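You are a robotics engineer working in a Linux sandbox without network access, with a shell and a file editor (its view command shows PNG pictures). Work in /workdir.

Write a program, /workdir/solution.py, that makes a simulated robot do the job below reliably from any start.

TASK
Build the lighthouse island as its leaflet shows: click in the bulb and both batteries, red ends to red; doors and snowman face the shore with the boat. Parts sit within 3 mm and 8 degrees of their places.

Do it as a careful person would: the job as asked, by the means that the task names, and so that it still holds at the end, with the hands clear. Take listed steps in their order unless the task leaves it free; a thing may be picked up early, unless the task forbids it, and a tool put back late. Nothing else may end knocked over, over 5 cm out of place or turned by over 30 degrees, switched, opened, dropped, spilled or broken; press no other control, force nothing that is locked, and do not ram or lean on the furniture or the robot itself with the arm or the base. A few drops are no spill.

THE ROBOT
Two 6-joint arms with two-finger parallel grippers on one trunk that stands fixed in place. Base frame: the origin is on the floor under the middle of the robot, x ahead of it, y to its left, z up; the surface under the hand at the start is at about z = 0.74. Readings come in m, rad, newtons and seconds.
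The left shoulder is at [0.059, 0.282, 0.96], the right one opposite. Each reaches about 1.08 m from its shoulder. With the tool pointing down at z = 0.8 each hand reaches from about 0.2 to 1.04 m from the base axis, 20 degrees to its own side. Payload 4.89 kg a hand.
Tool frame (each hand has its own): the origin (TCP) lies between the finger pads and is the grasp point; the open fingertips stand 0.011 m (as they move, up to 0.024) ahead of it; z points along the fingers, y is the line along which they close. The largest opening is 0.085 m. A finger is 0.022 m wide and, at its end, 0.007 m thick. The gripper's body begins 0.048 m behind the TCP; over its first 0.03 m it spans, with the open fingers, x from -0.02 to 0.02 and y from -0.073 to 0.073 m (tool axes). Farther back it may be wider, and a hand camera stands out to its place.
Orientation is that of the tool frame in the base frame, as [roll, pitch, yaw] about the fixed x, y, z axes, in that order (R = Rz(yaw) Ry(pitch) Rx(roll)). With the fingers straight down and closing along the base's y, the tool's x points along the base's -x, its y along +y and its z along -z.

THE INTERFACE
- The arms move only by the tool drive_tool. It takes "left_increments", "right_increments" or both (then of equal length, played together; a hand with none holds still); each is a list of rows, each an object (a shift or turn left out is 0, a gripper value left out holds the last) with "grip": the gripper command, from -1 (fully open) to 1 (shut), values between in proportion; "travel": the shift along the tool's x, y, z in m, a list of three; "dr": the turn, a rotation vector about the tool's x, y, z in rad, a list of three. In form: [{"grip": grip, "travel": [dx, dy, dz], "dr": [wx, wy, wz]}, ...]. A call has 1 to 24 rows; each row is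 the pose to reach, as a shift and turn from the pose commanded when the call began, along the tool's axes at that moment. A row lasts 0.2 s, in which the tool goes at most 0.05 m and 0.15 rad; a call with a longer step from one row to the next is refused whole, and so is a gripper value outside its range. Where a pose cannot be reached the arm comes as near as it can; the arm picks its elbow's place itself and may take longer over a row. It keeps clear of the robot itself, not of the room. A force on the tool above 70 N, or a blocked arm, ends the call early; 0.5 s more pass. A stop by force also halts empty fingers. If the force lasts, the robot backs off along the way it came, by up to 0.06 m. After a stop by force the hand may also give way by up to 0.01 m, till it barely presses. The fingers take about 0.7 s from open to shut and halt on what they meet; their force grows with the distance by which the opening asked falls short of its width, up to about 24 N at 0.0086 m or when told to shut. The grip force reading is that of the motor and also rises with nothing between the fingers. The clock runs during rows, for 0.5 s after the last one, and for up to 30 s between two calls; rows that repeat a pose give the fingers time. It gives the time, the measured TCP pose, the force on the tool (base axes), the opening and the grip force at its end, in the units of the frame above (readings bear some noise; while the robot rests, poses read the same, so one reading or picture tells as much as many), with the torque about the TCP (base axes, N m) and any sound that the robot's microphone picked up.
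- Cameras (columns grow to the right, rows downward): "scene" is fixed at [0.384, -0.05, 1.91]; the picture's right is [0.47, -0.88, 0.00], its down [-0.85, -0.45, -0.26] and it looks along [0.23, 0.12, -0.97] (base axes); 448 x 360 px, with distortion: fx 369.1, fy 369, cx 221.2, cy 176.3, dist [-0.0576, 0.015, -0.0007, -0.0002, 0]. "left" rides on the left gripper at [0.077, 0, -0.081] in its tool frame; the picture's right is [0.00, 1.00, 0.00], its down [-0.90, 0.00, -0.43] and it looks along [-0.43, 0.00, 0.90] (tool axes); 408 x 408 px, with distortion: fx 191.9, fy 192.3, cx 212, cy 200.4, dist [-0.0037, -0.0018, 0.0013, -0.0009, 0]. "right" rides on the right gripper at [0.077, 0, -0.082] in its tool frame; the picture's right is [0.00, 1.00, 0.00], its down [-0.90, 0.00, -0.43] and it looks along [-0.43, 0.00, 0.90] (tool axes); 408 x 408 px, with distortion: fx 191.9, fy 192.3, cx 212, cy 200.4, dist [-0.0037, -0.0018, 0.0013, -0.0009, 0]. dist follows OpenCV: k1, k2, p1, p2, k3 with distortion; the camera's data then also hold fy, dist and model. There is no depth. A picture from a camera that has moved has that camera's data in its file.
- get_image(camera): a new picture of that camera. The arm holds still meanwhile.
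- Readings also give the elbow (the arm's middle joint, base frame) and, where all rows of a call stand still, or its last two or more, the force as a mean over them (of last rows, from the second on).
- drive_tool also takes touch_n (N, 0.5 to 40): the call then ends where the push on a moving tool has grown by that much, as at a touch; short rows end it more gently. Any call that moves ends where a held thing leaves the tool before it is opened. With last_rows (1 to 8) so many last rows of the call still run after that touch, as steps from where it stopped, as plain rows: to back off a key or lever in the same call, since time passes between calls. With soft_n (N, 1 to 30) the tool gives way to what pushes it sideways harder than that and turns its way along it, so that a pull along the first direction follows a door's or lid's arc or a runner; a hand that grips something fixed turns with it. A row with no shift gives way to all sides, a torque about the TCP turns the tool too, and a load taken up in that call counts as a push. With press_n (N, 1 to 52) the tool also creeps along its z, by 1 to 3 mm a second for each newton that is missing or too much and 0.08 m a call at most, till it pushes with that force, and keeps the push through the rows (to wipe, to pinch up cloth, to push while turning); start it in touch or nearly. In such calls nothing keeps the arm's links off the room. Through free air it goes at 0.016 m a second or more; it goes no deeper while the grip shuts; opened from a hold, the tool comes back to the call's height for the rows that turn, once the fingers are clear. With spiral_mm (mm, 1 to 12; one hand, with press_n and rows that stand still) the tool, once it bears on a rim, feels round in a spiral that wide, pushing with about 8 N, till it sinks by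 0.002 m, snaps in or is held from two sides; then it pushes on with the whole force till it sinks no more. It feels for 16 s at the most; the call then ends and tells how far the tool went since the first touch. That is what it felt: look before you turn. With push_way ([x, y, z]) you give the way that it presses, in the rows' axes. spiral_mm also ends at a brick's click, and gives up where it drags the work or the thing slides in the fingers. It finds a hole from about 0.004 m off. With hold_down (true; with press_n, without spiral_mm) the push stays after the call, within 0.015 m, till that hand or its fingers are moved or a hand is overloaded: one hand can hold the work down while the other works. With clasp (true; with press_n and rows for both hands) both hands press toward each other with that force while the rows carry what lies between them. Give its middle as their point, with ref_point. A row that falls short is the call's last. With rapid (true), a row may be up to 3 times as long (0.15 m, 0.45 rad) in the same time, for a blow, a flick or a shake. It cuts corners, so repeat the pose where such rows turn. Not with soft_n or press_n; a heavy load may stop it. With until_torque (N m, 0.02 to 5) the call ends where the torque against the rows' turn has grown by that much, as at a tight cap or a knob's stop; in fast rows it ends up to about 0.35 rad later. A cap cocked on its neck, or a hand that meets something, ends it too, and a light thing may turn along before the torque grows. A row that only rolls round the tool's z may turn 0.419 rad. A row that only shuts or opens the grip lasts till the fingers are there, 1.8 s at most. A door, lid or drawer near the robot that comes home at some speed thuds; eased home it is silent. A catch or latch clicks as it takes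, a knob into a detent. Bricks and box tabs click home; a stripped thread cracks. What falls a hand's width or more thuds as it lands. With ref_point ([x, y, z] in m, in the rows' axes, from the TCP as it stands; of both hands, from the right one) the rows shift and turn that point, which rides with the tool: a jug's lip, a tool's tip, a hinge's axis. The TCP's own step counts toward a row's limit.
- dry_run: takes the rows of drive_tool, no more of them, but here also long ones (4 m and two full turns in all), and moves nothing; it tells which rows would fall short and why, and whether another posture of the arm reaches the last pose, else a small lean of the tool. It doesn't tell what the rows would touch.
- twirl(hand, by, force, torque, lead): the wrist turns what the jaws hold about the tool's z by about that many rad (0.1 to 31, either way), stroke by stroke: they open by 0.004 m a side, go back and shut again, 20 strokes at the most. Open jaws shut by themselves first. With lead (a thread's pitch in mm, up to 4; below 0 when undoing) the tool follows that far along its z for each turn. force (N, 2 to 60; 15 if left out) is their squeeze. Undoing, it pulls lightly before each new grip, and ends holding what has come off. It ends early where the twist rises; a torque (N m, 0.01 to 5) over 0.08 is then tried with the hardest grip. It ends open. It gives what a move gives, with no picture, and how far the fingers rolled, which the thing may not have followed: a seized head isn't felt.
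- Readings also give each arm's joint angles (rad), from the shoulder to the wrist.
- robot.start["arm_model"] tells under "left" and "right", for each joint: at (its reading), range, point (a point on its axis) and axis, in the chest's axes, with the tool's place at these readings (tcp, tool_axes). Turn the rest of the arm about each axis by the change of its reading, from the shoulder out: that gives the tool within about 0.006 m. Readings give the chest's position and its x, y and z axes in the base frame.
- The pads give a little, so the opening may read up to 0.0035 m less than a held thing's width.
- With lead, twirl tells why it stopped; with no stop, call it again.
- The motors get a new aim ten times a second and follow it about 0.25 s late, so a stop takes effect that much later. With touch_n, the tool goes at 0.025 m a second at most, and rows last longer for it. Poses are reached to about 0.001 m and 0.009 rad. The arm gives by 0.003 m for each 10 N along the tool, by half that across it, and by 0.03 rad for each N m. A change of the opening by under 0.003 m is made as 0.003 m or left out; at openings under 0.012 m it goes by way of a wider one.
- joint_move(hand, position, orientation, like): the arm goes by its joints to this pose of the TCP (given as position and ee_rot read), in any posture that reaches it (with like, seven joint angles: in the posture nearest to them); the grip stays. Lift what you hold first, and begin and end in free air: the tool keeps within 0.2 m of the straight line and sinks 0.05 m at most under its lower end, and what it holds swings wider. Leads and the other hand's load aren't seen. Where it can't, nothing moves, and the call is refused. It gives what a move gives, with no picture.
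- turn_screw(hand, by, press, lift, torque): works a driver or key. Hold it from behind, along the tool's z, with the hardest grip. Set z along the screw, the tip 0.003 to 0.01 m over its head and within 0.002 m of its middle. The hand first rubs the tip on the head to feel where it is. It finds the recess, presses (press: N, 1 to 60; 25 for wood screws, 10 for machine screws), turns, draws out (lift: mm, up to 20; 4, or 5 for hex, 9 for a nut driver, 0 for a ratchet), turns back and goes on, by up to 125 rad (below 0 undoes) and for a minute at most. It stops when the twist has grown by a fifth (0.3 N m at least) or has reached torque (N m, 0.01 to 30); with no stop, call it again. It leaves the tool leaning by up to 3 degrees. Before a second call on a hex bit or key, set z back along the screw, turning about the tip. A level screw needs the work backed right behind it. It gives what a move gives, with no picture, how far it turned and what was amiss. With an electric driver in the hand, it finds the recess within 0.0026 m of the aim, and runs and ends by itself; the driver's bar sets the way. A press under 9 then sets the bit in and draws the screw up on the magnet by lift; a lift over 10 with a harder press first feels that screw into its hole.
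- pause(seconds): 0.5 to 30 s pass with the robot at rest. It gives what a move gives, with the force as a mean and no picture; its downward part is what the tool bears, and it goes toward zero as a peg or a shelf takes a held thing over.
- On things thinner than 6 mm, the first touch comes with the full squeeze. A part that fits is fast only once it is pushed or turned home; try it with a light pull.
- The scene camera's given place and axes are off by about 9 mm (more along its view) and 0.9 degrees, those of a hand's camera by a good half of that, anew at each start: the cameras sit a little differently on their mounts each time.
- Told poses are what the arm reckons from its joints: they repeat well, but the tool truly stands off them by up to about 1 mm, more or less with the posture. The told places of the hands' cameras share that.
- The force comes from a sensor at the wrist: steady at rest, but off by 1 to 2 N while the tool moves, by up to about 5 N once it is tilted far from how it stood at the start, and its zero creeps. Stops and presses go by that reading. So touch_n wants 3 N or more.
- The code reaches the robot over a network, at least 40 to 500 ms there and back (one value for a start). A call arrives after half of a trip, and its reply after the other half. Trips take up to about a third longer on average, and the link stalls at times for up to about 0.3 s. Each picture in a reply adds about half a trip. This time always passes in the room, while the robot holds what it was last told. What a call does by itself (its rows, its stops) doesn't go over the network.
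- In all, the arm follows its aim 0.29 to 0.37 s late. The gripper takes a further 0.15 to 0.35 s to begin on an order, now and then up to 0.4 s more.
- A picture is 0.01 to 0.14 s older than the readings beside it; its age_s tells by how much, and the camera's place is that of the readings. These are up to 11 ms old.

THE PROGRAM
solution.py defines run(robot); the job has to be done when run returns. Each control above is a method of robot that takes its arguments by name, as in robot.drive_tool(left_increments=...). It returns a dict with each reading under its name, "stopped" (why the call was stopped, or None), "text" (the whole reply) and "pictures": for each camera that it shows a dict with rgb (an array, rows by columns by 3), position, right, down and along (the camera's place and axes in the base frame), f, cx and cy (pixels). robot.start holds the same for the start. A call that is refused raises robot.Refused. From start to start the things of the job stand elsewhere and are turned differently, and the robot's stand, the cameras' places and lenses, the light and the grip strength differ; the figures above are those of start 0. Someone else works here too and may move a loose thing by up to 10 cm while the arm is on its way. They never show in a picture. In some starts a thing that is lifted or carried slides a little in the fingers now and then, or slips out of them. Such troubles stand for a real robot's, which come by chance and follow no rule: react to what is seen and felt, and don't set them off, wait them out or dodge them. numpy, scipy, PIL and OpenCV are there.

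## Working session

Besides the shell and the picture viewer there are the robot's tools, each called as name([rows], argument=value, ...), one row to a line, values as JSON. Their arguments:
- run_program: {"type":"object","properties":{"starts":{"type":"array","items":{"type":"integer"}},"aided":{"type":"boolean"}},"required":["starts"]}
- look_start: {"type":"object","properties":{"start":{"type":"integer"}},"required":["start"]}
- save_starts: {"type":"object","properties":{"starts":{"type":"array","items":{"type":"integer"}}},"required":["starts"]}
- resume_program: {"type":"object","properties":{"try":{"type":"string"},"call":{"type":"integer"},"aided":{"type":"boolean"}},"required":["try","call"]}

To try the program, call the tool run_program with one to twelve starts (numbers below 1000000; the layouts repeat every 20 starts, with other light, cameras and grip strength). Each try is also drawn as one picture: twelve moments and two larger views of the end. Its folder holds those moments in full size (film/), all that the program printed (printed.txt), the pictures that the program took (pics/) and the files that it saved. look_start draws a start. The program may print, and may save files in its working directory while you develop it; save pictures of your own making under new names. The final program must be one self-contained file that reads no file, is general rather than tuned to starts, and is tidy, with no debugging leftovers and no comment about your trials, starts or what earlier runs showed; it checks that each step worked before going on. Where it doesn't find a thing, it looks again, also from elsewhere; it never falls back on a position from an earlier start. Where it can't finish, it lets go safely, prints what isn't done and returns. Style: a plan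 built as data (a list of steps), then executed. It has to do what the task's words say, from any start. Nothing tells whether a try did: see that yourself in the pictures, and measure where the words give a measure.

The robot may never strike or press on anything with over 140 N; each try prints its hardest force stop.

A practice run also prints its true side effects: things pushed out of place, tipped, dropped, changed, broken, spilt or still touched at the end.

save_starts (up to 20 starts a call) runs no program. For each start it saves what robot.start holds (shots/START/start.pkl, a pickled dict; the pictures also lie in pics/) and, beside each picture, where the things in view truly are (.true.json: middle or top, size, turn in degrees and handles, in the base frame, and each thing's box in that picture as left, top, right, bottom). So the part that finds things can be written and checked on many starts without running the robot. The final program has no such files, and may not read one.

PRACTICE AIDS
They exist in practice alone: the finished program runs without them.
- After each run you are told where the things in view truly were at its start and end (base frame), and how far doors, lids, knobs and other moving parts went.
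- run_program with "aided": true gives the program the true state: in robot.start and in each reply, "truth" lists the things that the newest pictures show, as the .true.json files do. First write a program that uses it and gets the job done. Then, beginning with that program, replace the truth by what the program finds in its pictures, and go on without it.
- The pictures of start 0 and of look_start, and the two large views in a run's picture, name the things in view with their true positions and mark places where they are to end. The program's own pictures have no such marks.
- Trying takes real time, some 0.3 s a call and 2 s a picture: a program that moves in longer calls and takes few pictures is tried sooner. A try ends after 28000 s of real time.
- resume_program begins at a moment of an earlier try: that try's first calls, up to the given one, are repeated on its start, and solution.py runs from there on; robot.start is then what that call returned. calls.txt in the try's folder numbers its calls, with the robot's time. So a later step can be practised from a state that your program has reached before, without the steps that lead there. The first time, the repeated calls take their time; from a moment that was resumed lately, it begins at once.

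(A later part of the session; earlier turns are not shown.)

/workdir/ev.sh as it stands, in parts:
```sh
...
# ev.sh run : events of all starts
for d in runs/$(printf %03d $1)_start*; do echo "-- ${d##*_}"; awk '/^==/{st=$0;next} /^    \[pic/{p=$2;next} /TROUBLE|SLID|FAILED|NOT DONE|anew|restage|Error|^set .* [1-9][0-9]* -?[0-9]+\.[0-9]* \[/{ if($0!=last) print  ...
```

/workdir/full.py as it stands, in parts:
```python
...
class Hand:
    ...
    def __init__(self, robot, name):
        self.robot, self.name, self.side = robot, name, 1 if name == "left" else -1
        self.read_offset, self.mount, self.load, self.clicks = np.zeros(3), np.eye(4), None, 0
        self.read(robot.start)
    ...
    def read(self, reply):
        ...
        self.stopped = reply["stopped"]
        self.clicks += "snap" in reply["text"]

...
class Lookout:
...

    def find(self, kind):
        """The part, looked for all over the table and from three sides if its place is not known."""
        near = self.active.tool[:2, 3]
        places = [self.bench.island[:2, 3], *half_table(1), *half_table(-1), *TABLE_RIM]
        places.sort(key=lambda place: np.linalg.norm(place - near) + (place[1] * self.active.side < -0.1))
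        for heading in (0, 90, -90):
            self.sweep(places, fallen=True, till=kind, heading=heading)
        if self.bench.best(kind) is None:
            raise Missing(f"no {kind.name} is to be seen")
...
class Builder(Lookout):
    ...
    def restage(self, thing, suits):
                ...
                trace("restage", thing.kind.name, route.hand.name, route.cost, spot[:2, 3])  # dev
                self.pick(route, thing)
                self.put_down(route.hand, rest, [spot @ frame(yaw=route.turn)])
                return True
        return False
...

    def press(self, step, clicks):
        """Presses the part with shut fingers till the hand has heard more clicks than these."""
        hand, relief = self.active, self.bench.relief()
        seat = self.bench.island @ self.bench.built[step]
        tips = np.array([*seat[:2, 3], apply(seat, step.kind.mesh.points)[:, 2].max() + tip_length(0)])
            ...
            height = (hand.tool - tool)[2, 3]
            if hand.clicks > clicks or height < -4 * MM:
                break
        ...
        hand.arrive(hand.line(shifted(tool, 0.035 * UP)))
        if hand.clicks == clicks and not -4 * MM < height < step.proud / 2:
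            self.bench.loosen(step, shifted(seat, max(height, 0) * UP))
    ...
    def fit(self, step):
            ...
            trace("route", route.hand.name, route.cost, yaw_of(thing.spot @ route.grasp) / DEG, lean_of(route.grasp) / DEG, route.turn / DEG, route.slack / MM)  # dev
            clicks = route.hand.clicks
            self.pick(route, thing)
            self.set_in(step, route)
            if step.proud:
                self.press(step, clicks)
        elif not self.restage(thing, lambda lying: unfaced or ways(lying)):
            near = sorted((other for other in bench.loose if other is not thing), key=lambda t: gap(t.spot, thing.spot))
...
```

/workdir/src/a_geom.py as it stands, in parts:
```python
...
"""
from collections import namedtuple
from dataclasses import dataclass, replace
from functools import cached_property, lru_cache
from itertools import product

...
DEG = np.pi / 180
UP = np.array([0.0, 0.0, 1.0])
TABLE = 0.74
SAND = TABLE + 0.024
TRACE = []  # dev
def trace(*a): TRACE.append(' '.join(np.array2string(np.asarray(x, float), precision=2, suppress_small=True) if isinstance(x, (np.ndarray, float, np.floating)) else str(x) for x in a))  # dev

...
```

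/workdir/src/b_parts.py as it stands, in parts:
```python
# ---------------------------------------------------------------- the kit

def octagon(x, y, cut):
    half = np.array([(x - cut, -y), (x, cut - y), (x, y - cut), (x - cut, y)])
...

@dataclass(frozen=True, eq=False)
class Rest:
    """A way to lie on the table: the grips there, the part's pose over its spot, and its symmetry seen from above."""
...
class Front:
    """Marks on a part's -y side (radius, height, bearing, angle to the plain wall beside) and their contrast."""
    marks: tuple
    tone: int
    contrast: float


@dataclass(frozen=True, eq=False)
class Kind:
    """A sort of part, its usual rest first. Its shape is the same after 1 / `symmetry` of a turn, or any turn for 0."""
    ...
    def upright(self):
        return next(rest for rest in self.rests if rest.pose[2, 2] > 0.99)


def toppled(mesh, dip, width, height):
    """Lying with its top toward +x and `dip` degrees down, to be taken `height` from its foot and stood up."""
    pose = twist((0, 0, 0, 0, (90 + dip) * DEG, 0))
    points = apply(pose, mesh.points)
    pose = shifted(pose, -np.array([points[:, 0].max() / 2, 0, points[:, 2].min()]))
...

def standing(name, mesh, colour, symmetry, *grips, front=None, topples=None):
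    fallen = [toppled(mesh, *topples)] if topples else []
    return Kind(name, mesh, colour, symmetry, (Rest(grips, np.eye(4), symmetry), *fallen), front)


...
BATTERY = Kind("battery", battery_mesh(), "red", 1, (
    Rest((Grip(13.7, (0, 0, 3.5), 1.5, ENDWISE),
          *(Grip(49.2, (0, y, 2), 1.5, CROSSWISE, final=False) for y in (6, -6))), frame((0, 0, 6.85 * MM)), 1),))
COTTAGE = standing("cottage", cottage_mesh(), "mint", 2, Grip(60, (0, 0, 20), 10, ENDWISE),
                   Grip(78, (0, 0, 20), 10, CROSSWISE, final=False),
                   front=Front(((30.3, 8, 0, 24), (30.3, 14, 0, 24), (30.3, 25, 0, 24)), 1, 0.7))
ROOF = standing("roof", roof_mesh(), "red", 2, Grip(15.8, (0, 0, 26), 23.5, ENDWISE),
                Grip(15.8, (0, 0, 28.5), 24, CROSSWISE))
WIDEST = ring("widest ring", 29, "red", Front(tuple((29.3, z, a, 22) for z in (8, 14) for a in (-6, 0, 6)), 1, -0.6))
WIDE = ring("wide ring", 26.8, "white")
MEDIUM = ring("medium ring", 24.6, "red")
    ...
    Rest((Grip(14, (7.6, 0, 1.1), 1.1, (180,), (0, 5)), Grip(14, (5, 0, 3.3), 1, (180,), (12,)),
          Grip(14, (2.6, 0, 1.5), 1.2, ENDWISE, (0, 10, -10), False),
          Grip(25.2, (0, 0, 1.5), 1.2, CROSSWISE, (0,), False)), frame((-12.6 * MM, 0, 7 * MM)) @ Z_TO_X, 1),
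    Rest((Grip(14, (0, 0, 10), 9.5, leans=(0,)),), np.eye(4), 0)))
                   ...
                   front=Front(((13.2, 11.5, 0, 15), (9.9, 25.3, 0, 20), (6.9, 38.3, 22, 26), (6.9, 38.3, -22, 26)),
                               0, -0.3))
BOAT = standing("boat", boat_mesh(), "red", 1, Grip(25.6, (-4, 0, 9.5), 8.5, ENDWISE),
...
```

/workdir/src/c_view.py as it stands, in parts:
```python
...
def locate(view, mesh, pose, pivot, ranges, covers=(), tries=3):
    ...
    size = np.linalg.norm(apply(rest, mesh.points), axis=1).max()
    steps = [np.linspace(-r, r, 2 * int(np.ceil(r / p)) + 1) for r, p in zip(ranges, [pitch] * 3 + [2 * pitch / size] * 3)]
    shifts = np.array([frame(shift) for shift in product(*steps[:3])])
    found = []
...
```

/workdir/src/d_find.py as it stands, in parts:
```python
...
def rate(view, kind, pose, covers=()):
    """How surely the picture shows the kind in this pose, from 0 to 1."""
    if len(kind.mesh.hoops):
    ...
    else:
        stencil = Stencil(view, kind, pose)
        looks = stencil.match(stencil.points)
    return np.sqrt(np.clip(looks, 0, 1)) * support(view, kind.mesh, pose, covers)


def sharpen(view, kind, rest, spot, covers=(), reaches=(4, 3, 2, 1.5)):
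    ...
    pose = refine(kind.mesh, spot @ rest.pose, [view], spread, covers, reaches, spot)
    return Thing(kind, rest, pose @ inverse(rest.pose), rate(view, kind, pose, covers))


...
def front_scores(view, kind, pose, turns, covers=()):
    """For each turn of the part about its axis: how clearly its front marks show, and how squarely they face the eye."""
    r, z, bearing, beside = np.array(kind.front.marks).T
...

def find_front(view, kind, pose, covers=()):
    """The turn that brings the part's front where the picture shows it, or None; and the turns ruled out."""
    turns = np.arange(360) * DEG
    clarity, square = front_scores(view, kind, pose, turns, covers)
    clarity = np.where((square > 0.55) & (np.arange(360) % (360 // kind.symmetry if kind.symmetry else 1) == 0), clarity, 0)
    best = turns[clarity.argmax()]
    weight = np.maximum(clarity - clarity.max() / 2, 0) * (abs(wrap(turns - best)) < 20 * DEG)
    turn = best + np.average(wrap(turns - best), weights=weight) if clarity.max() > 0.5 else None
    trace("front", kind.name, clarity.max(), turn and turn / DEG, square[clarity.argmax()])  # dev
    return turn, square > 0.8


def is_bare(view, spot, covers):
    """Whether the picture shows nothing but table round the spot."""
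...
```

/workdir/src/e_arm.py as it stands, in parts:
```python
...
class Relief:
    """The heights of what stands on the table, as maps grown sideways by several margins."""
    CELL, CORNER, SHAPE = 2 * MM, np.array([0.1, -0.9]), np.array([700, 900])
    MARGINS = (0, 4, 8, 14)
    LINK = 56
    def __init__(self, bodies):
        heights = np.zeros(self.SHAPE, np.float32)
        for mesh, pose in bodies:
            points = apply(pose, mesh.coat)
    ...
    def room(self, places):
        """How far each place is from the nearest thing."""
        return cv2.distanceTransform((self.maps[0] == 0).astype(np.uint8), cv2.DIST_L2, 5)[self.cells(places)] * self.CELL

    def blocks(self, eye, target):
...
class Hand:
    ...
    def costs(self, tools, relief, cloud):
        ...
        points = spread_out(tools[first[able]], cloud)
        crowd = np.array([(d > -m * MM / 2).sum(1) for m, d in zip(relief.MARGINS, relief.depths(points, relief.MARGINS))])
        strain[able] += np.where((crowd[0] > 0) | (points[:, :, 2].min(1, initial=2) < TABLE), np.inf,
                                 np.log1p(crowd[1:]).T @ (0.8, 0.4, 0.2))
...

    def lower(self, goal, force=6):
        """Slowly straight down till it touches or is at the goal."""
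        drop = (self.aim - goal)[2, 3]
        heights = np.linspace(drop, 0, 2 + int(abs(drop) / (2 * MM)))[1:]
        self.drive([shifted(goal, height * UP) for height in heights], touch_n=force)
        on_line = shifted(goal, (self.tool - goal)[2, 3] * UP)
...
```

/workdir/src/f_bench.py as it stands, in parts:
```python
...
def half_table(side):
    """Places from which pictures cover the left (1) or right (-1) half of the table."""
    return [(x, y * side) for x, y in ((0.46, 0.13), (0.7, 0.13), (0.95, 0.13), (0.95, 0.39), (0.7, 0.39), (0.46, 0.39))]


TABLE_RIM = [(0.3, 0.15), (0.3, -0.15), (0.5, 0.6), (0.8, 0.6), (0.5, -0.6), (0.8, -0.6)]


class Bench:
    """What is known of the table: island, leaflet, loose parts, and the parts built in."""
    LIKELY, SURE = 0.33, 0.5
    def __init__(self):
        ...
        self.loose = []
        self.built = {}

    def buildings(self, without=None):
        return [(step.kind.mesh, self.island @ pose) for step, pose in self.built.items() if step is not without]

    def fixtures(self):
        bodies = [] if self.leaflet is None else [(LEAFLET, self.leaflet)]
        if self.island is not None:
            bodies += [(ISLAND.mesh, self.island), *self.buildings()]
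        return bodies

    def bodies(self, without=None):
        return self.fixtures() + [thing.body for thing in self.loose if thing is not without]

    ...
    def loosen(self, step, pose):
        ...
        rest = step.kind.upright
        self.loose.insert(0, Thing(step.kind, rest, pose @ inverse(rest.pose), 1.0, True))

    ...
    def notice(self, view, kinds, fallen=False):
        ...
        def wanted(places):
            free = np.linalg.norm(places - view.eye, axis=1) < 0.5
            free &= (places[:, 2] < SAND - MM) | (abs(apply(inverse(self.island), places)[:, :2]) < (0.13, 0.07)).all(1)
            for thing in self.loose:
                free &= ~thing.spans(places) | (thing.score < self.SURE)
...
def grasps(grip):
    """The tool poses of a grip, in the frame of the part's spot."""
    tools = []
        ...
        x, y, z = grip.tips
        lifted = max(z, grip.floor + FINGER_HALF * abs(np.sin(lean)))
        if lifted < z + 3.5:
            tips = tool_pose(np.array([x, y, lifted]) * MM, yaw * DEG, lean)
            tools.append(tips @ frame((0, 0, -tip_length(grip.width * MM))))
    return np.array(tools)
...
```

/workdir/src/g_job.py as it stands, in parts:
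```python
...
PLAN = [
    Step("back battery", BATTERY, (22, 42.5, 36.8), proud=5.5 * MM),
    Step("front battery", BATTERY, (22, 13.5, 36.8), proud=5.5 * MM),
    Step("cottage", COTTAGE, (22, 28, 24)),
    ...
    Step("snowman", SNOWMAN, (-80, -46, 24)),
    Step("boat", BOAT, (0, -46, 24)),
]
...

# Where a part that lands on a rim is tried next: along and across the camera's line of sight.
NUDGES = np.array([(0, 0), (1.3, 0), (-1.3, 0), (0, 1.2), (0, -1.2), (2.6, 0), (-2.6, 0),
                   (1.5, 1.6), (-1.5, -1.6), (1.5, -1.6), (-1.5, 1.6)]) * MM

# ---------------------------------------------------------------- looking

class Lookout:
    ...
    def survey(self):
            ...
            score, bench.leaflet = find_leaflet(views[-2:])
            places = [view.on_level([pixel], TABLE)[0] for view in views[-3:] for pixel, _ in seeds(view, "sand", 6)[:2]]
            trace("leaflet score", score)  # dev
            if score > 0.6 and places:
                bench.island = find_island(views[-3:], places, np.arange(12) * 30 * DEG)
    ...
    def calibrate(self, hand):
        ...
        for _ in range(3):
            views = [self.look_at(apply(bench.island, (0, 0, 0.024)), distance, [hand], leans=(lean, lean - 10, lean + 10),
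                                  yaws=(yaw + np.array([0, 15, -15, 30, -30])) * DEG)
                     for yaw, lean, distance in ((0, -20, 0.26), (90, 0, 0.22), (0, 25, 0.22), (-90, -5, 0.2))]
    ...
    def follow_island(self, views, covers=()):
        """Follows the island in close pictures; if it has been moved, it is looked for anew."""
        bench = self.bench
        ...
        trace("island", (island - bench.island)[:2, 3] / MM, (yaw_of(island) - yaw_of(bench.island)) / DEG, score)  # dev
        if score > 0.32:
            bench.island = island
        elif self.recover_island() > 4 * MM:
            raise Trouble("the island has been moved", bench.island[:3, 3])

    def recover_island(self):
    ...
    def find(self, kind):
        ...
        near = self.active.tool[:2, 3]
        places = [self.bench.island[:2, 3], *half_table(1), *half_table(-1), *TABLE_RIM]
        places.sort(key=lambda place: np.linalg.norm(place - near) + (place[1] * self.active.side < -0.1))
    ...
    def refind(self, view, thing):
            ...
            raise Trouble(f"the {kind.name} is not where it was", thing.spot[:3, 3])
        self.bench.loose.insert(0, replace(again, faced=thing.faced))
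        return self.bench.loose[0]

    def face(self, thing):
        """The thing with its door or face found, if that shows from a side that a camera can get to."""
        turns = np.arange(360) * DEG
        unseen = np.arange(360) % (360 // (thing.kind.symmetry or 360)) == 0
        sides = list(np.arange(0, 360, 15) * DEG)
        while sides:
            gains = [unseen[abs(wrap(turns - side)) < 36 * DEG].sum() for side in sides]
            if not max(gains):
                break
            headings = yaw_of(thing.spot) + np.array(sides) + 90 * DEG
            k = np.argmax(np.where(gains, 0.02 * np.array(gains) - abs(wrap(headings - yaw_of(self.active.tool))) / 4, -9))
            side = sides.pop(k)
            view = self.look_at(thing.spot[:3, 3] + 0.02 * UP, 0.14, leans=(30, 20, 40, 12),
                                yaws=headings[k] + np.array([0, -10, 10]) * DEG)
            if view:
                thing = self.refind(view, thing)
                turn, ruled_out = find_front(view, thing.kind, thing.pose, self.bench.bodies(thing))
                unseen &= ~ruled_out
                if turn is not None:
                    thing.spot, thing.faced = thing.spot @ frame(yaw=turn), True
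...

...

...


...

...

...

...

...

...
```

```bash
cd /workdir && cp -r src src_v1 && cat > e1.py <<'E'
from ed import *
p='src/b_parts.py'
sub(p,
('''    """Marks on a part's -y side (radius, height, bearing, angle to the plain wall beside) and their contrast."""
    marks: tuple
    tone: int
    contrast: float
''','''    """Marks on a part's -y side (radius, height, bearing, angle to the plain wall beside) and their contrast.

    They count as found when they show with the share `sure` of that contrast."""
    marks: tuple
    tone: int
    contrast: float
    sure: float
'''),
('''def standing(name, mesh, colour, symmetry, *grips, front=None, topples=None):
    fallen = [toppled(mesh, *topples)] if topples else []
    return Kind(name, mesh, colour, symmetry, (Rest(grips, np.eye(4), symmetry), *fallen), front)
''','''def with_far(*grips):
    """The grips, and each once more with the leans that fetch a part from the end of the arm's reach."""
    return *grips, *(replace(grip, leans=(30, -30, 42, -42), final=False) for grip in grips)


def standing(name, mesh, colour, symmetry, *grips, front=None, topples=None):
    fallen = [toppled(mesh, *topples)] if topples else []
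    return Kind(name, mesh, colour, symmetry, (Rest(with_far(*grips), np.eye(4), symmetry), *fallen), front)
'''),
('''    Rest((Grip(13.7, (0, 0, 3.5), 1.5, ENDWISE),
          *(Grip(49.2, (0, y, 2), 1.5, CROSSWISE, final=False) for y in (6, -6))), frame((0, 0, 6.85 * MM)), 1),))''',
'''    Rest(with_far(Grip(13.7, (0, 0, 3.5), 1.5, ENDWISE),
                  *(Grip(49.2, (0, y, 2), 1.5, CROSSWISE, (0, 10, -10), False) for y in (6, -6))),
         frame((0, 0, 6.85 * MM)), 1),))'''),
('(30.3, 25, 0, 24)), 1, 0.7))','(30.3, 25, 0, 24)), 1, 0.7, 0.5))'),
('''WIDEST = ring("widest ring", 29, "red", Front(tuple((29.3, z, a, 22) for z in (8, 14) for a in (-6, 0, 6)), 1, -0.6))''',
'''WIDEST = ring("widest ring", 29, "red",
              Front(tuple((29.3, z, bearing, 22) for z in (8, 14) for bearing in (-6, 0, 6)), 1, -0.6, 0.55))'''),
('''          Grip(14, (2.6, 0, 1.5), 1.2, ENDWISE, (0, 10, -10), False),
          Grip(25.2, (0, 0, 1.5), 1.2, CROSSWISE, (0,), False)), frame((-12.6 * MM, 0, 7 * MM)) @ Z_TO_X, 1),''',
'''          *with_far(Grip(14, (2.6, 0, 1.5), 1.2, ENDWISE, (0, 10, -10), False),
                    Grip(25.2, (0, 0, 1.5), 1.2, CROSSWISE, (0,), False))),
         frame((-12.6 * MM, 0, 7 * MM)) @ Z_TO_X, 1),'''),
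('0, -0.3))','0, -0.3, 0.75))'),
)
p='src/a_geom.py'
sub(p,('SAND = TABLE + 0.024\n','SAND = TABLE + 0.024\nWORK_HALF_WIDTH = 0.58\n'),
('from collections import namedtuple','from collections import Counter, namedtuple'),
('from itertools import product','from itertools import islice, product'))
p='src/c_view.py'
sub(p,('''    steps = [np.linspace(-r, r, 2 * int(np.ceil(r / p)) + 1) for r, p in zip(ranges, [pitch] * 3 + [2 * pitch / size] * 3)]
''','''    counts = np.ceil(ranges / np.repeat((pitch, 2 * pitch / size), 3)).astype(int)
    steps = [np.linspace(-r, r, 2 * count + 1) for r, count in zip(ranges, counts)]
'''))
p='src/d_find.py'
sub(p,
('''    return Thing(kind, rest, pose @ inverse(rest.pose), rate(view, kind, pose, covers))
''','''    likelihood = 1 if rest is kind.rests[0] else 0.8
    return Thing(kind, rest, pose @ inverse(rest.pose), likelihood * rate(view, kind, pose, covers))
'''),
('''    else:
        stencil = Stencil(view, kind, pose)
        looks = stencil.match(stencil.points)
''','''    elif kind.colour == ISLAND.colour and apply(pose, kind.mesh.points)[:, 2].min() > SAND - 3 * MM:
        looks = 0.6
    else:
        stencil = Stencil(view, kind, pose)
        looks = stencil.match(stencil.points)
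'''),
('''    """How surely the picture shows the kind in this pose, from 0 to 1."""''',
'''    """How surely the picture shows the kind in this pose, from 0 to 1. Sand on sand shows by its edges alone."""'''),
('''    """For each turn of the part about its axis: how clearly its front marks show, and how squarely they face the eye."""''',
'''    """For each turn of the part about its axis: how clearly its front shows, and how squarely it faces the eye."""'''))
between(p,'def find_front(','def is_bare(','''def find_front(view, kind, pose, covers=()):
    """The turn at which the picture best shows the part's front, how clearly, and which turns are in plain view."""
    clarity, square = front_scores(view, kind, pose, DEGREES, covers)
    clarity = np.where((square > 0.55) & kind.alike, np.maximum(clarity, 0), 0)
    best = DEGREES[clarity.argmax()]
    weight = np.maximum(clarity - clarity.max() / 2, 0) * (abs(wrap(DEGREES - best)) < 20 * DEG)
    turn = wrap(best + weight @ wrap(DEGREES - best) / max(weight.sum(), 1e-9))
    trace("front", kind.name, clarity.max(), turn / DEG, square[clarity.argmax()])  # dev
    return turn, clarity.max(), square > 0.8


''')
sub('src/a_geom.py',('UP = np.array','DEGREES = np.arange(360) * DEG\nUP = np.array'))
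sub('src/b_parts.py',('''        return next(rest for rest in self.rests if rest.pose[2, 2] > 0.99)
''','''        return next(rest for rest in self.rests if rest.pose[2, 2] > 0.99)

    @property
    def alike(self):
        """After which whole degrees of turn its shape is the same."""
        return np.arange(360) % (360 // (self.symmetry or 360)) == 0
'''))
p='src/e_arm.py'
sub(p,
('''    """The heights of what stands on the table, as maps grown sideways by several margins."""''',
'''    """The heights of what stands on the table, as maps grown sideways by several margins.

    Other people's things may stand beside the work area, so a bank is taken to rise there."""'''),
('''        heights = np.zeros(self.SHAPE, np.float32)
''','''        outside = abs(self.CORNER[1] + self.CELL * np.arange(self.SHAPE[1])) - WORK_HALF_WIDTH
        heights = np.tile(np.where(outside > 0, TABLE + outside, 0).astype(np.float32), (self.SHAPE[0], 1))
'''),
('''        return cv2.distanceTransform((self.maps[0] == 0).astype(np.uint8), cv2.DIST_L2, 5)[self.cells(places)] * self.CELL
''','''        bare = (self.maps[0] == 0).astype(np.uint8)
        return cv2.distanceTransform(bare, cv2.DIST_L2, 5)[self.cells(places)] * self.CELL
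'''),
('''        crowd = np.array([(d > -m * MM / 2).sum(1) for m, d in zip(relief.MARGINS, relief.depths(points, relief.MARGINS))])
''','''        depths = relief.depths(points, relief.MARGINS)
        crowd = np.array([(depth > -margin * MM / 2).sum(1) for margin, depth in zip(relief.MARGINS, depths)])
'''),
('''    def lower(self, goal, force=6):
        """Slowly straight down till it touches or is at the goal."""
        drop = (self.aim - goal)[2, 3]
        heights = np.linspace(drop, 0, 2 + int(abs(drop) / (2 * MM)))[1:]
''','''    def lower(self, goal, gently):
        """Slowly straight down till it touches or is at the goal."""
        force, stride = (4, 1.1 * MM) if gently else (6, 2 * MM)
        drop = (self.aim - goal)[2, 3]
        heights = np.linspace(drop, 0, 2 + int(abs(drop) / stride))[1:]
'''))
p='src/f_bench.py'
sub(p,
('''    return [(x, y * side) for x, y in ((0.46, 0.13), (0.7, 0.13), (0.95, 0.13), (0.95, 0.39), (0.7, 0.39), (0.46, 0.39))]


TABLE_RIM = [(0.3, 0.15), (0.3, -0.15), (0.5, 0.6), (0.8, 0.6), (0.5, -0.6), (0.8, -0.6)]
''','''    return [(x, y * side) for y, xs in ((0.13, (0.46, 0.7, 0.95)), (0.39, (0.95, 0.7, 0.46))) for x in xs]


NEAR_RIM = [(0.3, 0.2), (0.3, -0.2)]
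'''),
('''    """What is known of the table: island, leaflet, loose parts, and the parts built in."""''',
'''    """What is known of the table: island, leaflet, loose parts, the parts built in, and which of those to check."""'''),
('''        self.built = {}

''','''        self.built = {}
        self.doubted = set()

    def undone(self):
        return [step for step in PLAN if step not in self.built or step in self.doubted]

    def doubt(self):
        """Asks for a check of each built part that has no other over it."""
        built = [step for step in PLAN if step in self.built]
        self.doubted |= {step for k, step in enumerate(built)
                         if all(np.linalg.norm((step.seat - later.seat)[:2, 3]) > 0.02 for later in built[k + 1:])}

'''),
('''pose @ inverse(rest.pose), 1.0, True))''','''pose @ inverse(rest.pose), 1.0))'''),
('''            free = np.linalg.norm(places - view.eye, axis=1) < 0.5
            free &= (places[:, 2] < SAND - MM) | (abs(apply(inverse(self.island), places)[:, :2]) < (0.13, 0.07)).all(1)
''','''            free = (np.linalg.norm(places - view.eye, axis=1) < 0.5) & (abs(places[:, 1]) < WORK_HALF_WIDTH + 0.01)
            on_island = (abs(apply(inverse(self.island), places)[:, :2]) < (0.13, 0.07)).all(1)
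            free &= on_island == (places[:, 2] > SAND - MM)
'''),
('''    """The tool poses of a grip, in the frame of the part's spot."""''',
'''    """The tool poses of a grip, in the frame of the part's spot. Tips that a lean lifts far reach farther ahead."""'''),
('''        lifted = max(z, grip.floor + FINGER_HALF * abs(np.sin(lean)))
        if lifted < z + 3.5:
            tips = tool_pose(np.array([x, y, lifted]) * MM, yaw * DEG, lean)
''','''        rise = max(0, grip.floor + FINGER_HALF * abs(np.sin(lean)) - z)
        if rise < 3.5 or not grip.final:
            ahead = 0 if rise < 3.5 else rise / np.tan(lean)
            place = apply(frame((x, y, z), yaw=yaw * DEG), (ahead, 0, rise))
            tips = tool_pose(place * MM, yaw * DEG, lean)
'''))
E
python e1.py && grep -n "49.2" src_v1/b_parts.py t*.py | head
```

```text
src_v1/b_parts.py:171:          *(Grip(49.2, (0, y, 2), 1.5, CROSSWISE, final=False) for y in (6, -6))), frame((0, 0, 6.85 * MM)), 1),))
```

```bash
cd /workdir && cat > e2.py <<'E'
from ed import *
sub('src/b_parts.py',('1.5, CROSSWISE, (0, 10, -10), False) for y','1.5, CROSSWISE, final=False) for y'))
p='src/g_job.py'
between(p,'@dataclass(frozen=True, eq=False)\nclass Step','    @property\n    def seat','''# Where a part that lands on a rim is tried next, in mm along and across the camera's line of sight.
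ALONG_FIRST = ((0, 0), (-1.3, 0), (1.3, 0), (0, 1.2), (0, -1.2), (-2.6, 0), (2.6, 0),
               (1.5, 1.6), (-1.5, -1.6), (1.5, -1.6), (-1.5, 1.6), (3.9, 0), (-3.9, 0))
ACROSS_FIRST = ((0, 0), (0, 1.2), (0, -1.2), (1.3, 0), (-1.3, 0), (0, 2.3), (0, -2.3),
                (1.5, 1.6), (-1.5, -1.6), (1.5, -1.6), (-1.5, 1.6), (2.6, 0), (-2.6, 0))


@dataclass(frozen=True, eq=False)
class Step:
    """A part, its place on the island, and the step it stands on.

    One that clicks in first rests `proud` above its place. From `drop` above that, a part glides home by itself."""
    name: str
    kind: Kind
    at: tuple
    on: str = None
    proud: float = 0
    drop: float = 3.2 * MM
    nudges: tuple = ALONG_FIRST
    gently: bool = False

''')
sub(p,
('(22, 42.5, 36.8), proud=5.5 * MM)','(21.4, 42.5, 36.8), proud=5.5 * MM, gently=True)'),
('(22, 13.5, 36.8), proud=5.5 * MM)','(21.4, 13.5, 36.8), proud=5.5 * MM, gently=True)'),
('BOAT, (0, -46, 24))','BOAT, (0, -46, 24), drop=4.4 * MM, nudges=ACROSS_FIRST, gently=True)'))
between(p,'\n# Where a part that lands on a rim is tried next: along','\n\n# ------------------------------------------------------------'+'---- looking','')
sub(p,
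('''            places = [view.on_level([pixel], TABLE)[0] for view in views[-3:] for pixel, _ in seeds(view, "sand", 6)[:2]]
''','''            places = [view.on_level([pixel], TABLE)[0] for view in views[-3:]
                      for pixel, _ in seeds(view, "sand", 6)[:2]]
'''),
('''            views = [self.look_at(apply(bench.island, (0, 0, 0.024)), distance, [hand], leans=(lean, lean - 10, lean + 10),
''','''            middle = apply(bench.island, (0, 0, SAND - TABLE))
            views = [self.look_at(middle, distance, [hand], leans=(lean, lean - 10, lean + 10),
'''),
('''        """Follows the island in close pictures; if it has been moved, it is looked for anew."""''',
'''        """Follows the island in close pictures, or looks for it anew; tells whether it has stayed about in place."""'''),
('''        if score > 0.32:
            bench.island = island
        elif self.recover_island() > 4 * MM:
            raise Trouble("the island has been moved", bench.island[:3, 3])
''','''        if score > 0.32:
            bench.island = island
        return score > 0.32 or self.recover_island() < 4 * MM
'''),
('*TABLE_RIM]','*NEAR_RIM]'),
('''        self.bench.loose.insert(0, replace(again, faced=thing.faced))
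''','''        self.bench.loose.insert(0, replace(again, faced=thing.faced and gap(again.spot, thing.spot) < 5 * MM))
'''))
between(p,'    def face(self, thing):','    def find_built(','''    def face(self, thing):
        """The thing with its door or face found, if that shows from a side that a camera can get to."""
        kind, found = thing.kind, None
        sides, unseen = list(DEGREES[::15]), kind.alike.astype(float)
        while sides:
            gains = np.maximum(np.cos(DEGREES - np.array(sides)[:, None]) - 0.81, 0) @ unseen
            if not gains.any():
                break
            headings = yaw_of(thing.spot) + np.array(sides) + 90 * DEG
            k = np.argmax(np.where(gains, 0.15 * gains - abs(wrap(headings - yaw_of(self.active.tool))) / 4, -9))
            side = sides.pop(k)
            view = self.look_at(thing.spot[:3, 3] + 0.02 * UP, 0.14, leans=(30, 20, 40, 12),
                                yaws=headings[k] + np.array([0, -10, 10]) * DEG)
            if view is None:
                continue
            thing = self.refind(view, thing)
            turn, clarity, in_view = find_front(view, kind, thing.pose, self.bench.bodies(thing))
            unseen[in_view] = 0
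            found = turn if clarity > kind.front.sure else found
            if clarity > 0.5 and not kind.symmetry and abs(wrap(turn - side)) > 25 * DEG:
                unseen[round(turn / DEG)] = 500
            elif clarity > kind.front.sure:
                break
        if found is not None:
            thing.spot, thing.faced = thing.spot @ frame(yaw=found), True
        return thing

''')
between(p,'    def find_seat(','\n\n# -----------------------------------------------------------'+'----- handling','''    def find_seat(self, step, views, covers):
        """Where the part goes: on its place, within the play of the part under it. None if the island has moved."""
        bench = self.bench
        if step.on is None:
            return bench.island @ step.seat if self.follow_island(views, covers) else None
        seat, under = bench.island @ step.seat, STEPS[step.on]
        pose, score = self.find_built(under, views, covers)
        trace("under", (inverse(bench.island) @ pose - under.seat)[:3, 3] / MM, score)  # dev
        if score < 0.3:
            if self.recover_island() > 2 * MM:
                return None
            raise Trouble(f"the {under.name} is not where it was", seat[:3, 3])
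        off = (seat - pose)[:3, 3] * (1, 1, 0)
        place = pose[:3, 3] + unit(off) * min(np.linalg.norm(off), 0.6 * MM * (not step.proud))
        return frame(place + (step.at[2] - under.at[2]) * MM * UP, yaw=yaw_of(pose if under.kind.symmetry else seat))
''')
sub(p,
('''        thing = self.refind(hand.look(), thing)
        grasp = thing.spot @ route.grasp
''','''        faced, thing = thing.faced, self.refind(hand.look(), thing)
        if faced and not thing.faced:
            raise Trouble(f"the {kind.name} has been moved")
        grasp = thing.spot @ route.grasp
'''),
('''        sunk = locate(view, mesh, due, pivot, (0.0005, 0, 0.012, 0, 0, 0))
''','''        sunk = [pose for pose in locate(view, mesh, due, pivot, (0.0005, 0, 0.012, 0, 0, 0)) if pose[2, 3] < due[2, 3]]
'''),
('''        gains = [support(view, mesh, pose) - steady - doubt
                 for poses, doubt in ((sunk, 0.18), (turned, 0.36)) for pose in poses]
        best = int(np.argmax(gains))
        trace("  gain", gains[best], untwist(inverse(pivot) @ (sunk + turned)[best] @ inverse(due) @ pivot)[[0, 2, 4]] / (MM, MM, DEG), "SLID" * int(gains[best] > 0))  # dev
        if gains[best] > 0:
            pose = (sunk + turned)[best]
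            load.pose, load.outline = inverse(view.tool) @ pose, view.traced(mesh, pose)
        return gains[best] <= 0 or best < len(sunk)
''','''        gains = [support(view, mesh, pose) - steady - doubt
                 for poses, doubt in ((sunk, 0.18), (turned, 0.36)) for pose in poses]
        if max(gains, default=0) <= 0:
            return True
        best = int(np.argmax(gains))
        pose = (sunk + turned)[best]
        trace("  SLID", gains[best], untwist(inverse(pivot) @ pose @ inverse(due) @ pivot)[[0, 2, 4]] / (MM, MM, DEG))  # dev
        load.pose, load.outline = inverse(view.tool) @ pose, view.traced(mesh, pose)
        return best < len(sunk)
'''),
('-0.005 * UP), 4)','-0.005 * UP), gently=True)'),
('-0.002 * UP), 4)','-0.002 * UP), gently=True)'),
('''        tool = tools[(hand.costs(frame(0.008 * UP) @ tools, relief, hand.cloud(0)) + 0.3 * hand.turning(tools)).argmin()]
''','''        costs = hand.costs(frame(0.008 * UP) @ tools, relief, hand.cloud(0)) + 0.3 * hand.turning(tools)
        tool = tools[costs.argmin()]
'''))
between(p,'    def set_in(','    def press(','''    def take_aim(self, step, hand, turn):
        """Brings the load before its seat, and finds that in a picture of both."""
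        load = hand.load
        for _ in range(3):
            views = self.carry(hand, self.bench.island @ step.seat @ turn)
            if not self.follow_load(hand, views[0]):
                raise Trouble(f"the {step.name} has turned in the fingers")
            seat = self.find_seat(step, views, [(step.kind.mesh, view.tool @ load.pose) for view in views])
            if seat is not None:
                return seat @ turn
            self.sweep([self.bench.island[:3, 3]], [hand])
            tool = shifted(self.bench.island @ step.seat @ turn @ inverse(load.pose), step.proud * UP)
            if np.isinf(hand.costs(tool[None], self.bench.relief(), hand.cloud(hand.opening + RELEASE)[:-len(step.kind.mesh.cloud)])[0]):
                break
        raise Trouble("the island has been moved")

    def set_in(self, step, route):
        """Lowers the load into its seat. From a rim it is tried again close by; from anything higher, aimed anew."""
        hand, load, bench, seat = route.hand, route.hand.load, self.bench, None
        for _ in range(4):
            before, seat = seat, self.take_aim(step, hand, frame(yaw=route.turn))
            if before is None or gap(before, seat) > 1.5 * MM:
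                nudges = iter(np.array(step.nudges) * MM)
            for k, nudge in enumerate(islice(nudges, 5)):
                goal = shifted(seat, frame(yaw=yaw_of(hand.tool))[:3, :2] @ nudge) @ inverse(load.pose)
                if k:
                    raised = shifted(hand.aim, 0.008 * UP)
                    hand.arrive(hand.line(raised, shifted(goal, (raised - goal)[2, 3] * UP)))
                else:
                    hand.approach(shifted(goal, 0.022 * UP), bench.relief())
                hand.lower(shifted(goal, (step.proud - 2.5 * MM) * UP), step.gently)
                stop = hand.stopped  # dev
                view = hand.look()
                if not is_level(goal) and not self.follow_load(hand, view):
                    raise Trouble(f"the {step.name} has turned in the fingers")
                height = (view.tool @ load.pose - seat)[2, 3] - step.proud
                trace("set", step.name, k, height / MM, (view.tool - goal)[:2, 3] / MM, hand.force, bool(stop), hand.clicks, lean_of(goal) / DEG, nudge / MM)  # dev
                if height < step.drop:
                    hand.let_go(RELEASE + MM)
                    bench.built[step] = inverse(bench.island) @ seat
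                    bench.doubted.add(step)
                    return
                if height > 12 * MM:
                    break
        raise Trouble(f"the {step.name} does not go in")

''')
between(p,'    def check(self, step):','    def leave(','''    def check(self, step):
        """Looks at a built part, from more sides if in doubt. One that is seen out of place counts as loose again."""
        bench, kind, wrong = self.bench, step.kind, 0
        for aside in (0, 70, -70):
            due = bench.island @ bench.built[step]
            heading = yaw_of(due) + (90 + aside / 4) * DEG if kind.front else yaw_of(self.active.tool) + aside * DEG
            view = self.look_at(apply(due, kind.mesh.middle), 0.16, leans=(20, 30, 10, 0),
                                yaws=heading + np.array([0, 15, -15, 30, -30]) * DEG)
            if view is None or (step.on is None and not self.follow_island([view])):
                continue
            pose, score = self.find_built(step, [view])
            miss = untwist(inverse(bench.island @ bench.built[step]) @ pose)
            trace("check", step.name, miss[[0, 1, 5]] / (MM, MM, DEG), score)  # dev
            if score < 0.4:
                continue
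            right = np.linalg.norm(miss[:2]) < 2.7 * MM and abs(miss[5]) < 4.5 * DEG
            if kind.front:
                turn, clarity, in_view = find_front(view, kind, pose, bench.buildings(step))
                if not in_view[0] and clarity < kind.front.sure:
                    continue
                right &= clarity > 0.35 and abs(turn) < 5 * DEG
            if right:
                bench.built[step] = inverse(bench.island) @ pose
                return
            wrong += 1
            if wrong > 1 and not step.proud:
                bench.loosen(step, pose)
                raise Trouble(f"the {step.name} is out of place")
        trace("CHECK FAILED")  # dev
        if self.recover_island() > 4 * MM:
            raise Trouble("the island has been moved")
        self.sweep([bench.island[:3, 3]], fallen=True, also=kind)
        strays = [thing for thing in bench.loose if thing.kind is kind and thing.score > bench.SURE]
        if len(strays) > sum(other.kind is kind for other in PLAN if other not in bench.built):
            del bench.built[step]
            raise Trouble(f"the {step.name} has not stayed in its place", bench.island[:3, 3])

    def work(self):
        """Takes the steps in order, each till it is done and checked. After trouble it looks at what has changed."""
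        bench, goes, places = self.bench, Counter(), []
        while bench.undone() and max(goes.values(), default=0) < 12:
            step = bench.undone()[0]
            goes[step] += 1
            trace("==", step.name, self.mark(step))  # dev
            try:
                if self.active.load:
                    self.put_down(self.active)
                while places:
                    self.sweep([places.pop()], fallen=True)
                if step in bench.built:
                    self.check(step)
                    bench.doubted.remove(step)
                else:
                    self.fit(step)
            except Missing:
                raise
            except Trouble as trouble:
                print(f"{step.name}: {trouble}")
                trace("TROUBLE", trouble)  # dev
                if trouble.place is not None:
                    places.append(trouble.place)
                    if np.linalg.norm((trouble.place - bench.island[:3, 3])[:2]) < 0.17:
                        bench.doubt()

    def mark(self, step): return 0  # dev
''')
between(p,'def run(robot):','','''def run(robot):
    builder = Builder(robot)
    robot.builder = builder  # dev
    try:
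        builder.survey()
        trace("loose", [(t.kind.name, round(float(t.score), 2)) for t in builder.bench.loose])  # dev
        builder.work()
        if not builder.bench.undone():
            builder.bench.doubt()
            builder.work()
    except Trouble as trouble:
        print(trouble)
    builder.leave()
    left = [step.name for step in builder.bench.undone()]
    print("Not done: " + ", ".join(left) if left else "The lighthouse island is built.")
''')
E
python e2.py && ./mkfinal.sh
```

```text
final.py: 1755: 137
```

```bash
cd /workdir && grep -c "TROUBLE.*slipped out" runs/01[4567]_start*/trace.txt | grep -v ":0" ; grep -h "TROUBLE" runs/01[67]_start*/trace.txt | sed 's/the [a-z ]* \(slipped\|is\|has\|does\|cannot\)/X \1/' | sort | uniq -c | sort -rn | head -20; grep -c "CHECK FAILED" runs/01[67]_start*/trace.txt | grep -v ":0"; grep -h "^check" runs/017*/trace.txt | awk '{print $NF}' | sort -n | head -8 | tr '\n' ' '
```

```text
runs/015_start2/trace.txt:1
runs/016_start11/trace.txt:4
runs/016_start5/trace.txt:2
runs/016_start9/trace.txt:1
runs/017_start18/trace.txt:1
     18 TROUBLE X is not where it was
     18 TROUBLE X cannot be got at
      8 TROUBLE X slipped out of the fingers
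      8 TROUBLE X has turned in the fingers
      6 TROUBLE X has no way there
      6 TROUBLE X does not go in
      5 TROUBLE there is no room to put the bulb down
      5 TROUBLE the fingers missed the bulb
      5 TROUBLE no bulb is to be seen
      2 TROUBLE the right hand was stopped on its way: None
      2 TROUBLE X is out of place
      1 TROUBLE no snowman is to be seen
      1 TROUBLE X has been moved
runs/016_start0/trace.txt:1
runs/016_start6/trace.txt:1
0.57 0.58 0.58 0.59 0.59 0.59 0.6 0.6 
```

```bash
cd /workdir && cat > e3.py <<'E'
from ed import *
p='src/g_job.py'
between(p,'    def take_aim(','    def set_in(','''    def take_aim(self, step, route):
        """Brings the load before its seat, and finds that in a picture of both."""
        hand, load, bench, turn = route.hand, route.hand.load, self.bench, frame(yaw=route.turn)
        for _ in range(3):
            views = self.carry(hand, bench.island @ step.seat @ turn)
            if not self.follow_load(hand, views[0]):
                raise Trouble(f"the {step.name} has turned in the fingers")
            seat = self.find_seat(step, views, [(step.kind.mesh, view.tool @ load.pose) for view in views])
            if seat is not None:
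                return seat @ turn
            tool = shifted(bench.island @ step.seat @ turn @ inverse(load.pose), step.proud * UP)
            if np.isinf(hand.costs(tool[None], bench.relief(), jaw_cloud(route.grip, RELEASE))[0]):
                break
        raise Trouble("the island has been moved")

''')
sub(p,('self.take_aim(step, hand, frame(yaw=route.turn))','self.take_aim(step, route)'),
('''                    bench.doubted.add(step)
''','''                    bench.doubted.add(step)
                    bench.unclicked = step if step.proud else None
'''),
('''    def press(self, step, clicks):
        """Presses the part with shut fingers till the hand has heard more clicks than these."""
        hand, relief = self.active, self.bench.relief()
''','''    def press(self, step):
        """Presses the part with shut fingers till it has clicked."""
        hand, relief = self.active, self.bench.relief()
'''),
('if hand.clicks > clicks or height','if hand.clicked or height'),
('''        if hand.clicks == clicks and not -4 * MM''','''        self.bench.unclicked = None
        if not hand.clicked and not -4 * MM'''),
('''            clicks = route.hand.clicks
            self.pick(route, thing)
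            self.set_in(step, route)
            if step.proud:
                self.press(step, clicks)
''','''            self.pick(route, thing)
            self.set_in(step, route)
'''),
('''        hand, load, bench, seat = route.hand, route.hand.load, self.bench, None
''','''        hand, load, bench, seat = route.hand, route.hand.load, self.bench, None
'''),
('''            if before is None or gap(before, seat) > 1.5 * MM:
''','''            hand.clicked = False
            if before is None or gap(before, seat) > 1.5 * MM:
'''),
('''                if step in bench.built:
                    self.check(step)
                    bench.doubted.remove(step)
                else:
                    self.fit(step)
''','''                if step not in bench.built:
                    self.fit(step)
                elif step is bench.unclicked:
                    self.press(step)
                else:
                    self.check(step)
                    bench.doubted.remove(step)
'''),
('''            trace("==", step.name, self.mark(step))  # dev
''','''            self.mark(step)  # dev
'''),
('''    def mark(self, step): return 0  # dev
''','''    def mark(self, step): pass  # dev
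'''),
('''        self.sweep([bench.island[:3, 3]], fallen=True, also=kind)
        strays = [thing for thing in bench.loose if thing.kind is kind and thing.score > bench.SURE]
        if len(strays) > sum(other.kind is kind for other in PLAN if other not in bench.built):
            del bench.built[step]
            raise Trouble(f"the {step.name} has not stayed in its place", bench.island[:3, 3])
''','''        for place in self.places():
            self.sweep([place], fallen=True, also=kind)
            strays = sum(thing.kind is kind and thing.score > bench.SURE for thing in bench.loose)
            if strays > sum(other.kind is kind for other in PLAN if other not in bench.built):
                del bench.built[step]
                raise Trouble(f"the {step.name} has not stayed in its place", bench.island[:3, 3])
'''),
('''    def find(self, kind):
        """The part, looked for all over the table and from three sides if its place is not known."""
        near = self.active.tool[:2, 3]
        places = [self.bench.island[:2, 3], *half_table(1), *half_table(-1), *NEAR_RIM]
        places.sort(key=lambda place: np.linalg.norm(place - near) + (place[1] * self.active.side < -0.1))
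        for heading in (0, 90, -90):
            self.sweep(places, fallen=True, till=kind, heading=heading)
''','''    def places(self):
        """Places from which pictures cover the whole work area, the handiest first."""
        near, side = self.active.tool[:2, 3], self.active.side
        return sorted([self.bench.island[:2, 3], *half_table(1), *half_table(-1), *NEAR_RIM],
                      key=lambda place: np.linalg.norm(place - near) + (place[1] * side < -0.1))

    def find(self, kind):
        """The part, looked for all over the table and from three sides if its place is not known."""
        for heading in (0, 90, -90):
            self.sweep(self.places(), fallen=True, till=kind, heading=heading)
'''))
t=open(p).read().replace('hand.clicks','hand.clicked'); open(p,'w').write(t)
sub('src/e_arm.py',('self.load, self.clicks = np.zeros(3), np.eye(4), None, 0','self.load, self.clicked = np.zeros(3), np.eye(4), None, False'),
('self.clicks += "snap"','self.clicked |= "snap"'))
sub('src/f_bench.py',('''        self.doubted = set()
''','''        self.doubted = set()
        self.unclicked = None
'''),('''the parts built in, and which of those to check."""''','''the parts built in, and which to press or check."""'''))
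E
python e3.py && ./mkfinal.sh
cat > dev_main.py <<'E'
import sys; sys.path.insert(0,'/workdir')
import full,numpy as np
from devlog import *
DROPS=int(open('/workdir/drops.txt').read().split()[0])
def run(robot):
    robot=Logged(robot); states={}; last=[None]
    full.print=lambda *a: (full.trace('PRINT',*a), print(*a) if str(a[0]).startswith(('Not done','The light')) else None)
    def mark(b,step):
        states.setdefault(step.name,(len(robot.log)-1,dump(b)))
        if step is not last[0]: full.trace('==',step.name,len(robot.log)-1)
        last[0]=step
    aim=full.Builder.take_aim
    rng=np.random.default_rng(int(robot.start['pictures']['left']['rgb'].sum()))
    todo=set(rng.choice([s.name for s in full.PLAN],DROPS,replace=False))
    def dropping(b,step,route):
        if step.name in todo:
            todo.remove(step.name); h=route.hand; relief=b.bench.relief()
            tool=b.bench.island@step.seat@full.frame(yaw=route.turn)@full.inverse(h.load.pose)
            legs=h.path(h.aim,full.shifted(tool,0.05*full.UP),relief,h.cloud())
            if legs:
                rows=[h.rows(l) for l in legs]; n=len(rows[0]); rows=rows[0]+rows[1]
                k=max(n,int(n+(len(rows)-n)*rng.uniform(0.0,0.8))-3)
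                full.trace('DROP',step.name)
                load,h.load=h.load,None
                h.drive(rows[:k+4],min(load.width+0.008,full.OPEN),k); h.load=load
                h.set_opening(0)
        return aim(b,step,route)
    full.Builder.mark=mark; full.Builder.take_aim=dropping
    try:
        full.run(robot); states['end']=(len(robot.log)-1,dump(robot.builder))
    except Exception as e:
        print(repr(e)); full.trace(traceback.format_exc())
    finally: robot.save(states=states); full.Builder.take_aim=aim
E
echo 0 > drops.txt; cp dev_main.py solution.py; sed -i 's/TROUBLE|SLID/TROUBLE|DROP|SLID/' ev.sh; time python t21.py
```

```text
0 45 3.5s bulb l 4.7 y30 l-85 | snowman r 1.5 y120 l10 | boat r 3.1 y45 l-0
1 0 3.9s bulb r 3.6 y-15 l-85 | snowman l 2.6 y-150 l-30 | boat r 2.7 y-0 l-0
2 -86 3.9s bulb r 4.9 y-41 l-85 | snowman l 1.1 y19 l10 | boat l 3.0 y-86 l-0
3 -90 3.8s bulb l 6.2 y60 l-85 | snowman r 1.7 y15 l10 | boat r 4.2 y90 l-0
4 16 3.5s bulb r 3.1 y-29 l-85 | snowman l 2.4 y-14 l-20 | boat r 3.0 y16 l-0
5 -19 3.6s bulb r 4.6 y71 l-85 | snowman l 2.6 y-49 l-20 | boat r 3.1 y161 l-0
6 -5 3.4s bulb l 7.2 y40 l-85 | snowman l 2.0 y100 l10 | boat r 3.9 y-5 l-0
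7 16 3.8s bulb l 3.6 y-89 l-85 | snowman r 1.2 y91 l10 | boat l 3.1 y16 l-0
8 -90 3.7s bulb l 5.4 y30 l-85 | snowman r 2.0 y15 l10 | boat r 3.2 y-90 l-0
9 -88 3.6s bulb l 5.3 y62 l-85 | snowman r 1.0 y-13 l10 | boat r 3.9 y92 l-0
10 -94 3.4s bulb l 5.3 y56 l-85 | snowman l 1.9 y-19 l10 | boat l 4.4 y86 l-0
11 9 3.5s bulb r 4.1 y-21 l-85 | snowman l 1.4 y84 l10 | boat r 3.7 y9 l-0
12 -82 3.6s bulb l 4.6 y53 l-85 | snowman l 2.2 y-7 l10 | boat r 3.7 y-82 l-0
13 -92 3.7s bulb l 6.4 y58 l-85 | snowman r 1.3 y-17 l10 | boat r 2.8 y88 l-0
14 -8 3.3s bulb r 3.6 y82 l-85 | snowman l 1.9 y82 l10 | NO:boat
15 -4 3.8s bulb l 3.1 y26 l-85 | snowman r 1.8 y86 l10 | boat r 2.6 y-4 l-0
16 -16 3.8s bulb r 3.4 y-16 l-85 | snowman l 1.3 y59 l10 | boat r 3.2 y164 l-0
17 -90 3.6s bulb l 5.5 y60 l-85 | snowman l 2.0 y15 l10 | boat r 3.5 y-90 l-0
18 -93 3.5s NO:bulb | snowman r 1.4 y-3 l10 | boat r 3.0 y-93 l-0
19 22 3.6s bulb r 3.6 y-23 l-85 | snowman r 1.5 y127 l10 | boat l 3.7 y-158 l-0
real	1m20.473s
user	2m0.005s
sys	0m6.495s
```

```bash
cd /workdir && cat > t32.py <<'E'
from dev import *
import full
D=rlog(17,14); b=state(D,'boat'); B=b.bench; B.doubted=set(); B.unclicked=None
th=B.best(BOAT); print(th.spot[:3,3],yaw_of(th.spot)/DEG)
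rel=B.relief(th)
def ok(th):
    spot=frame((.55,-.3,TABLE))
    R=list(routes(b.hands[1:],th,th.rest.grips,spot@th.rest.pose,np.arange(0,360,60)*DEG,rel))
    return min(R,key=lambda r:r.cost) if R else None
r=ok(th); print(r and (r.cost,r.grip,lean_of(r.grasp)/DEG))
for k in (BOAT,BATTERY,BULB,COTTAGE,ROOF,DOME,CROWN,GALLERY):
    row=[]
    for yaw in (0,22,45,67):
        for x in np.arange(1.14,0.9,-0.01):
            if ok(Thing(k,k.rests[0],frame((x,-.4,TABLE),yaw=yaw*DEG),1)): break
        row.append(round(x,2))
    print(k.name,row)
E
time python t32.py
```

```text
[ 1.055 -0.38   0.74 ] 41.43529312537805
(np.float64(3.9811342512556926), Grip(width=25.6, tips=(-4, 0, 9.5), floor=8.5, yaws=(0, 180), leans=(30, -30, 42, -42), final=False), np.float64(29.999999999999996))
boat [np.float64(1.12), np.float64(1.12), np.float64(1.08), np.float64(1.05)]
battery [np.float64(1.12), np.float64(1.11), np.float64(1.08), np.float64(1.08)]
bulb [np.float64(1.12), np.float64(1.11), np.float64(1.08), np.float64(1.08)]
cottage [np.float64(1.12), np.float64(1.12), np.float64(1.08), np.float64(1.08)]
roof [np.float64(1.12), np.float64(1.11), np.float64(1.08), np.float64(1.05)]
dome [np.float64(1.12), np.float64(1.12), np.float64(1.12), np.float64(1.12)]
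palm crown [np.float64(1.12), np.float64(1.12), np.float64(1.12), np.float64(1.12)]
gallery [np.float64(1.12), np.float64(1.12), np.float64(1.12), np.float64(1.12)]
real	0m1.719s
user	0m1.909s
sys	0m0.112s
```

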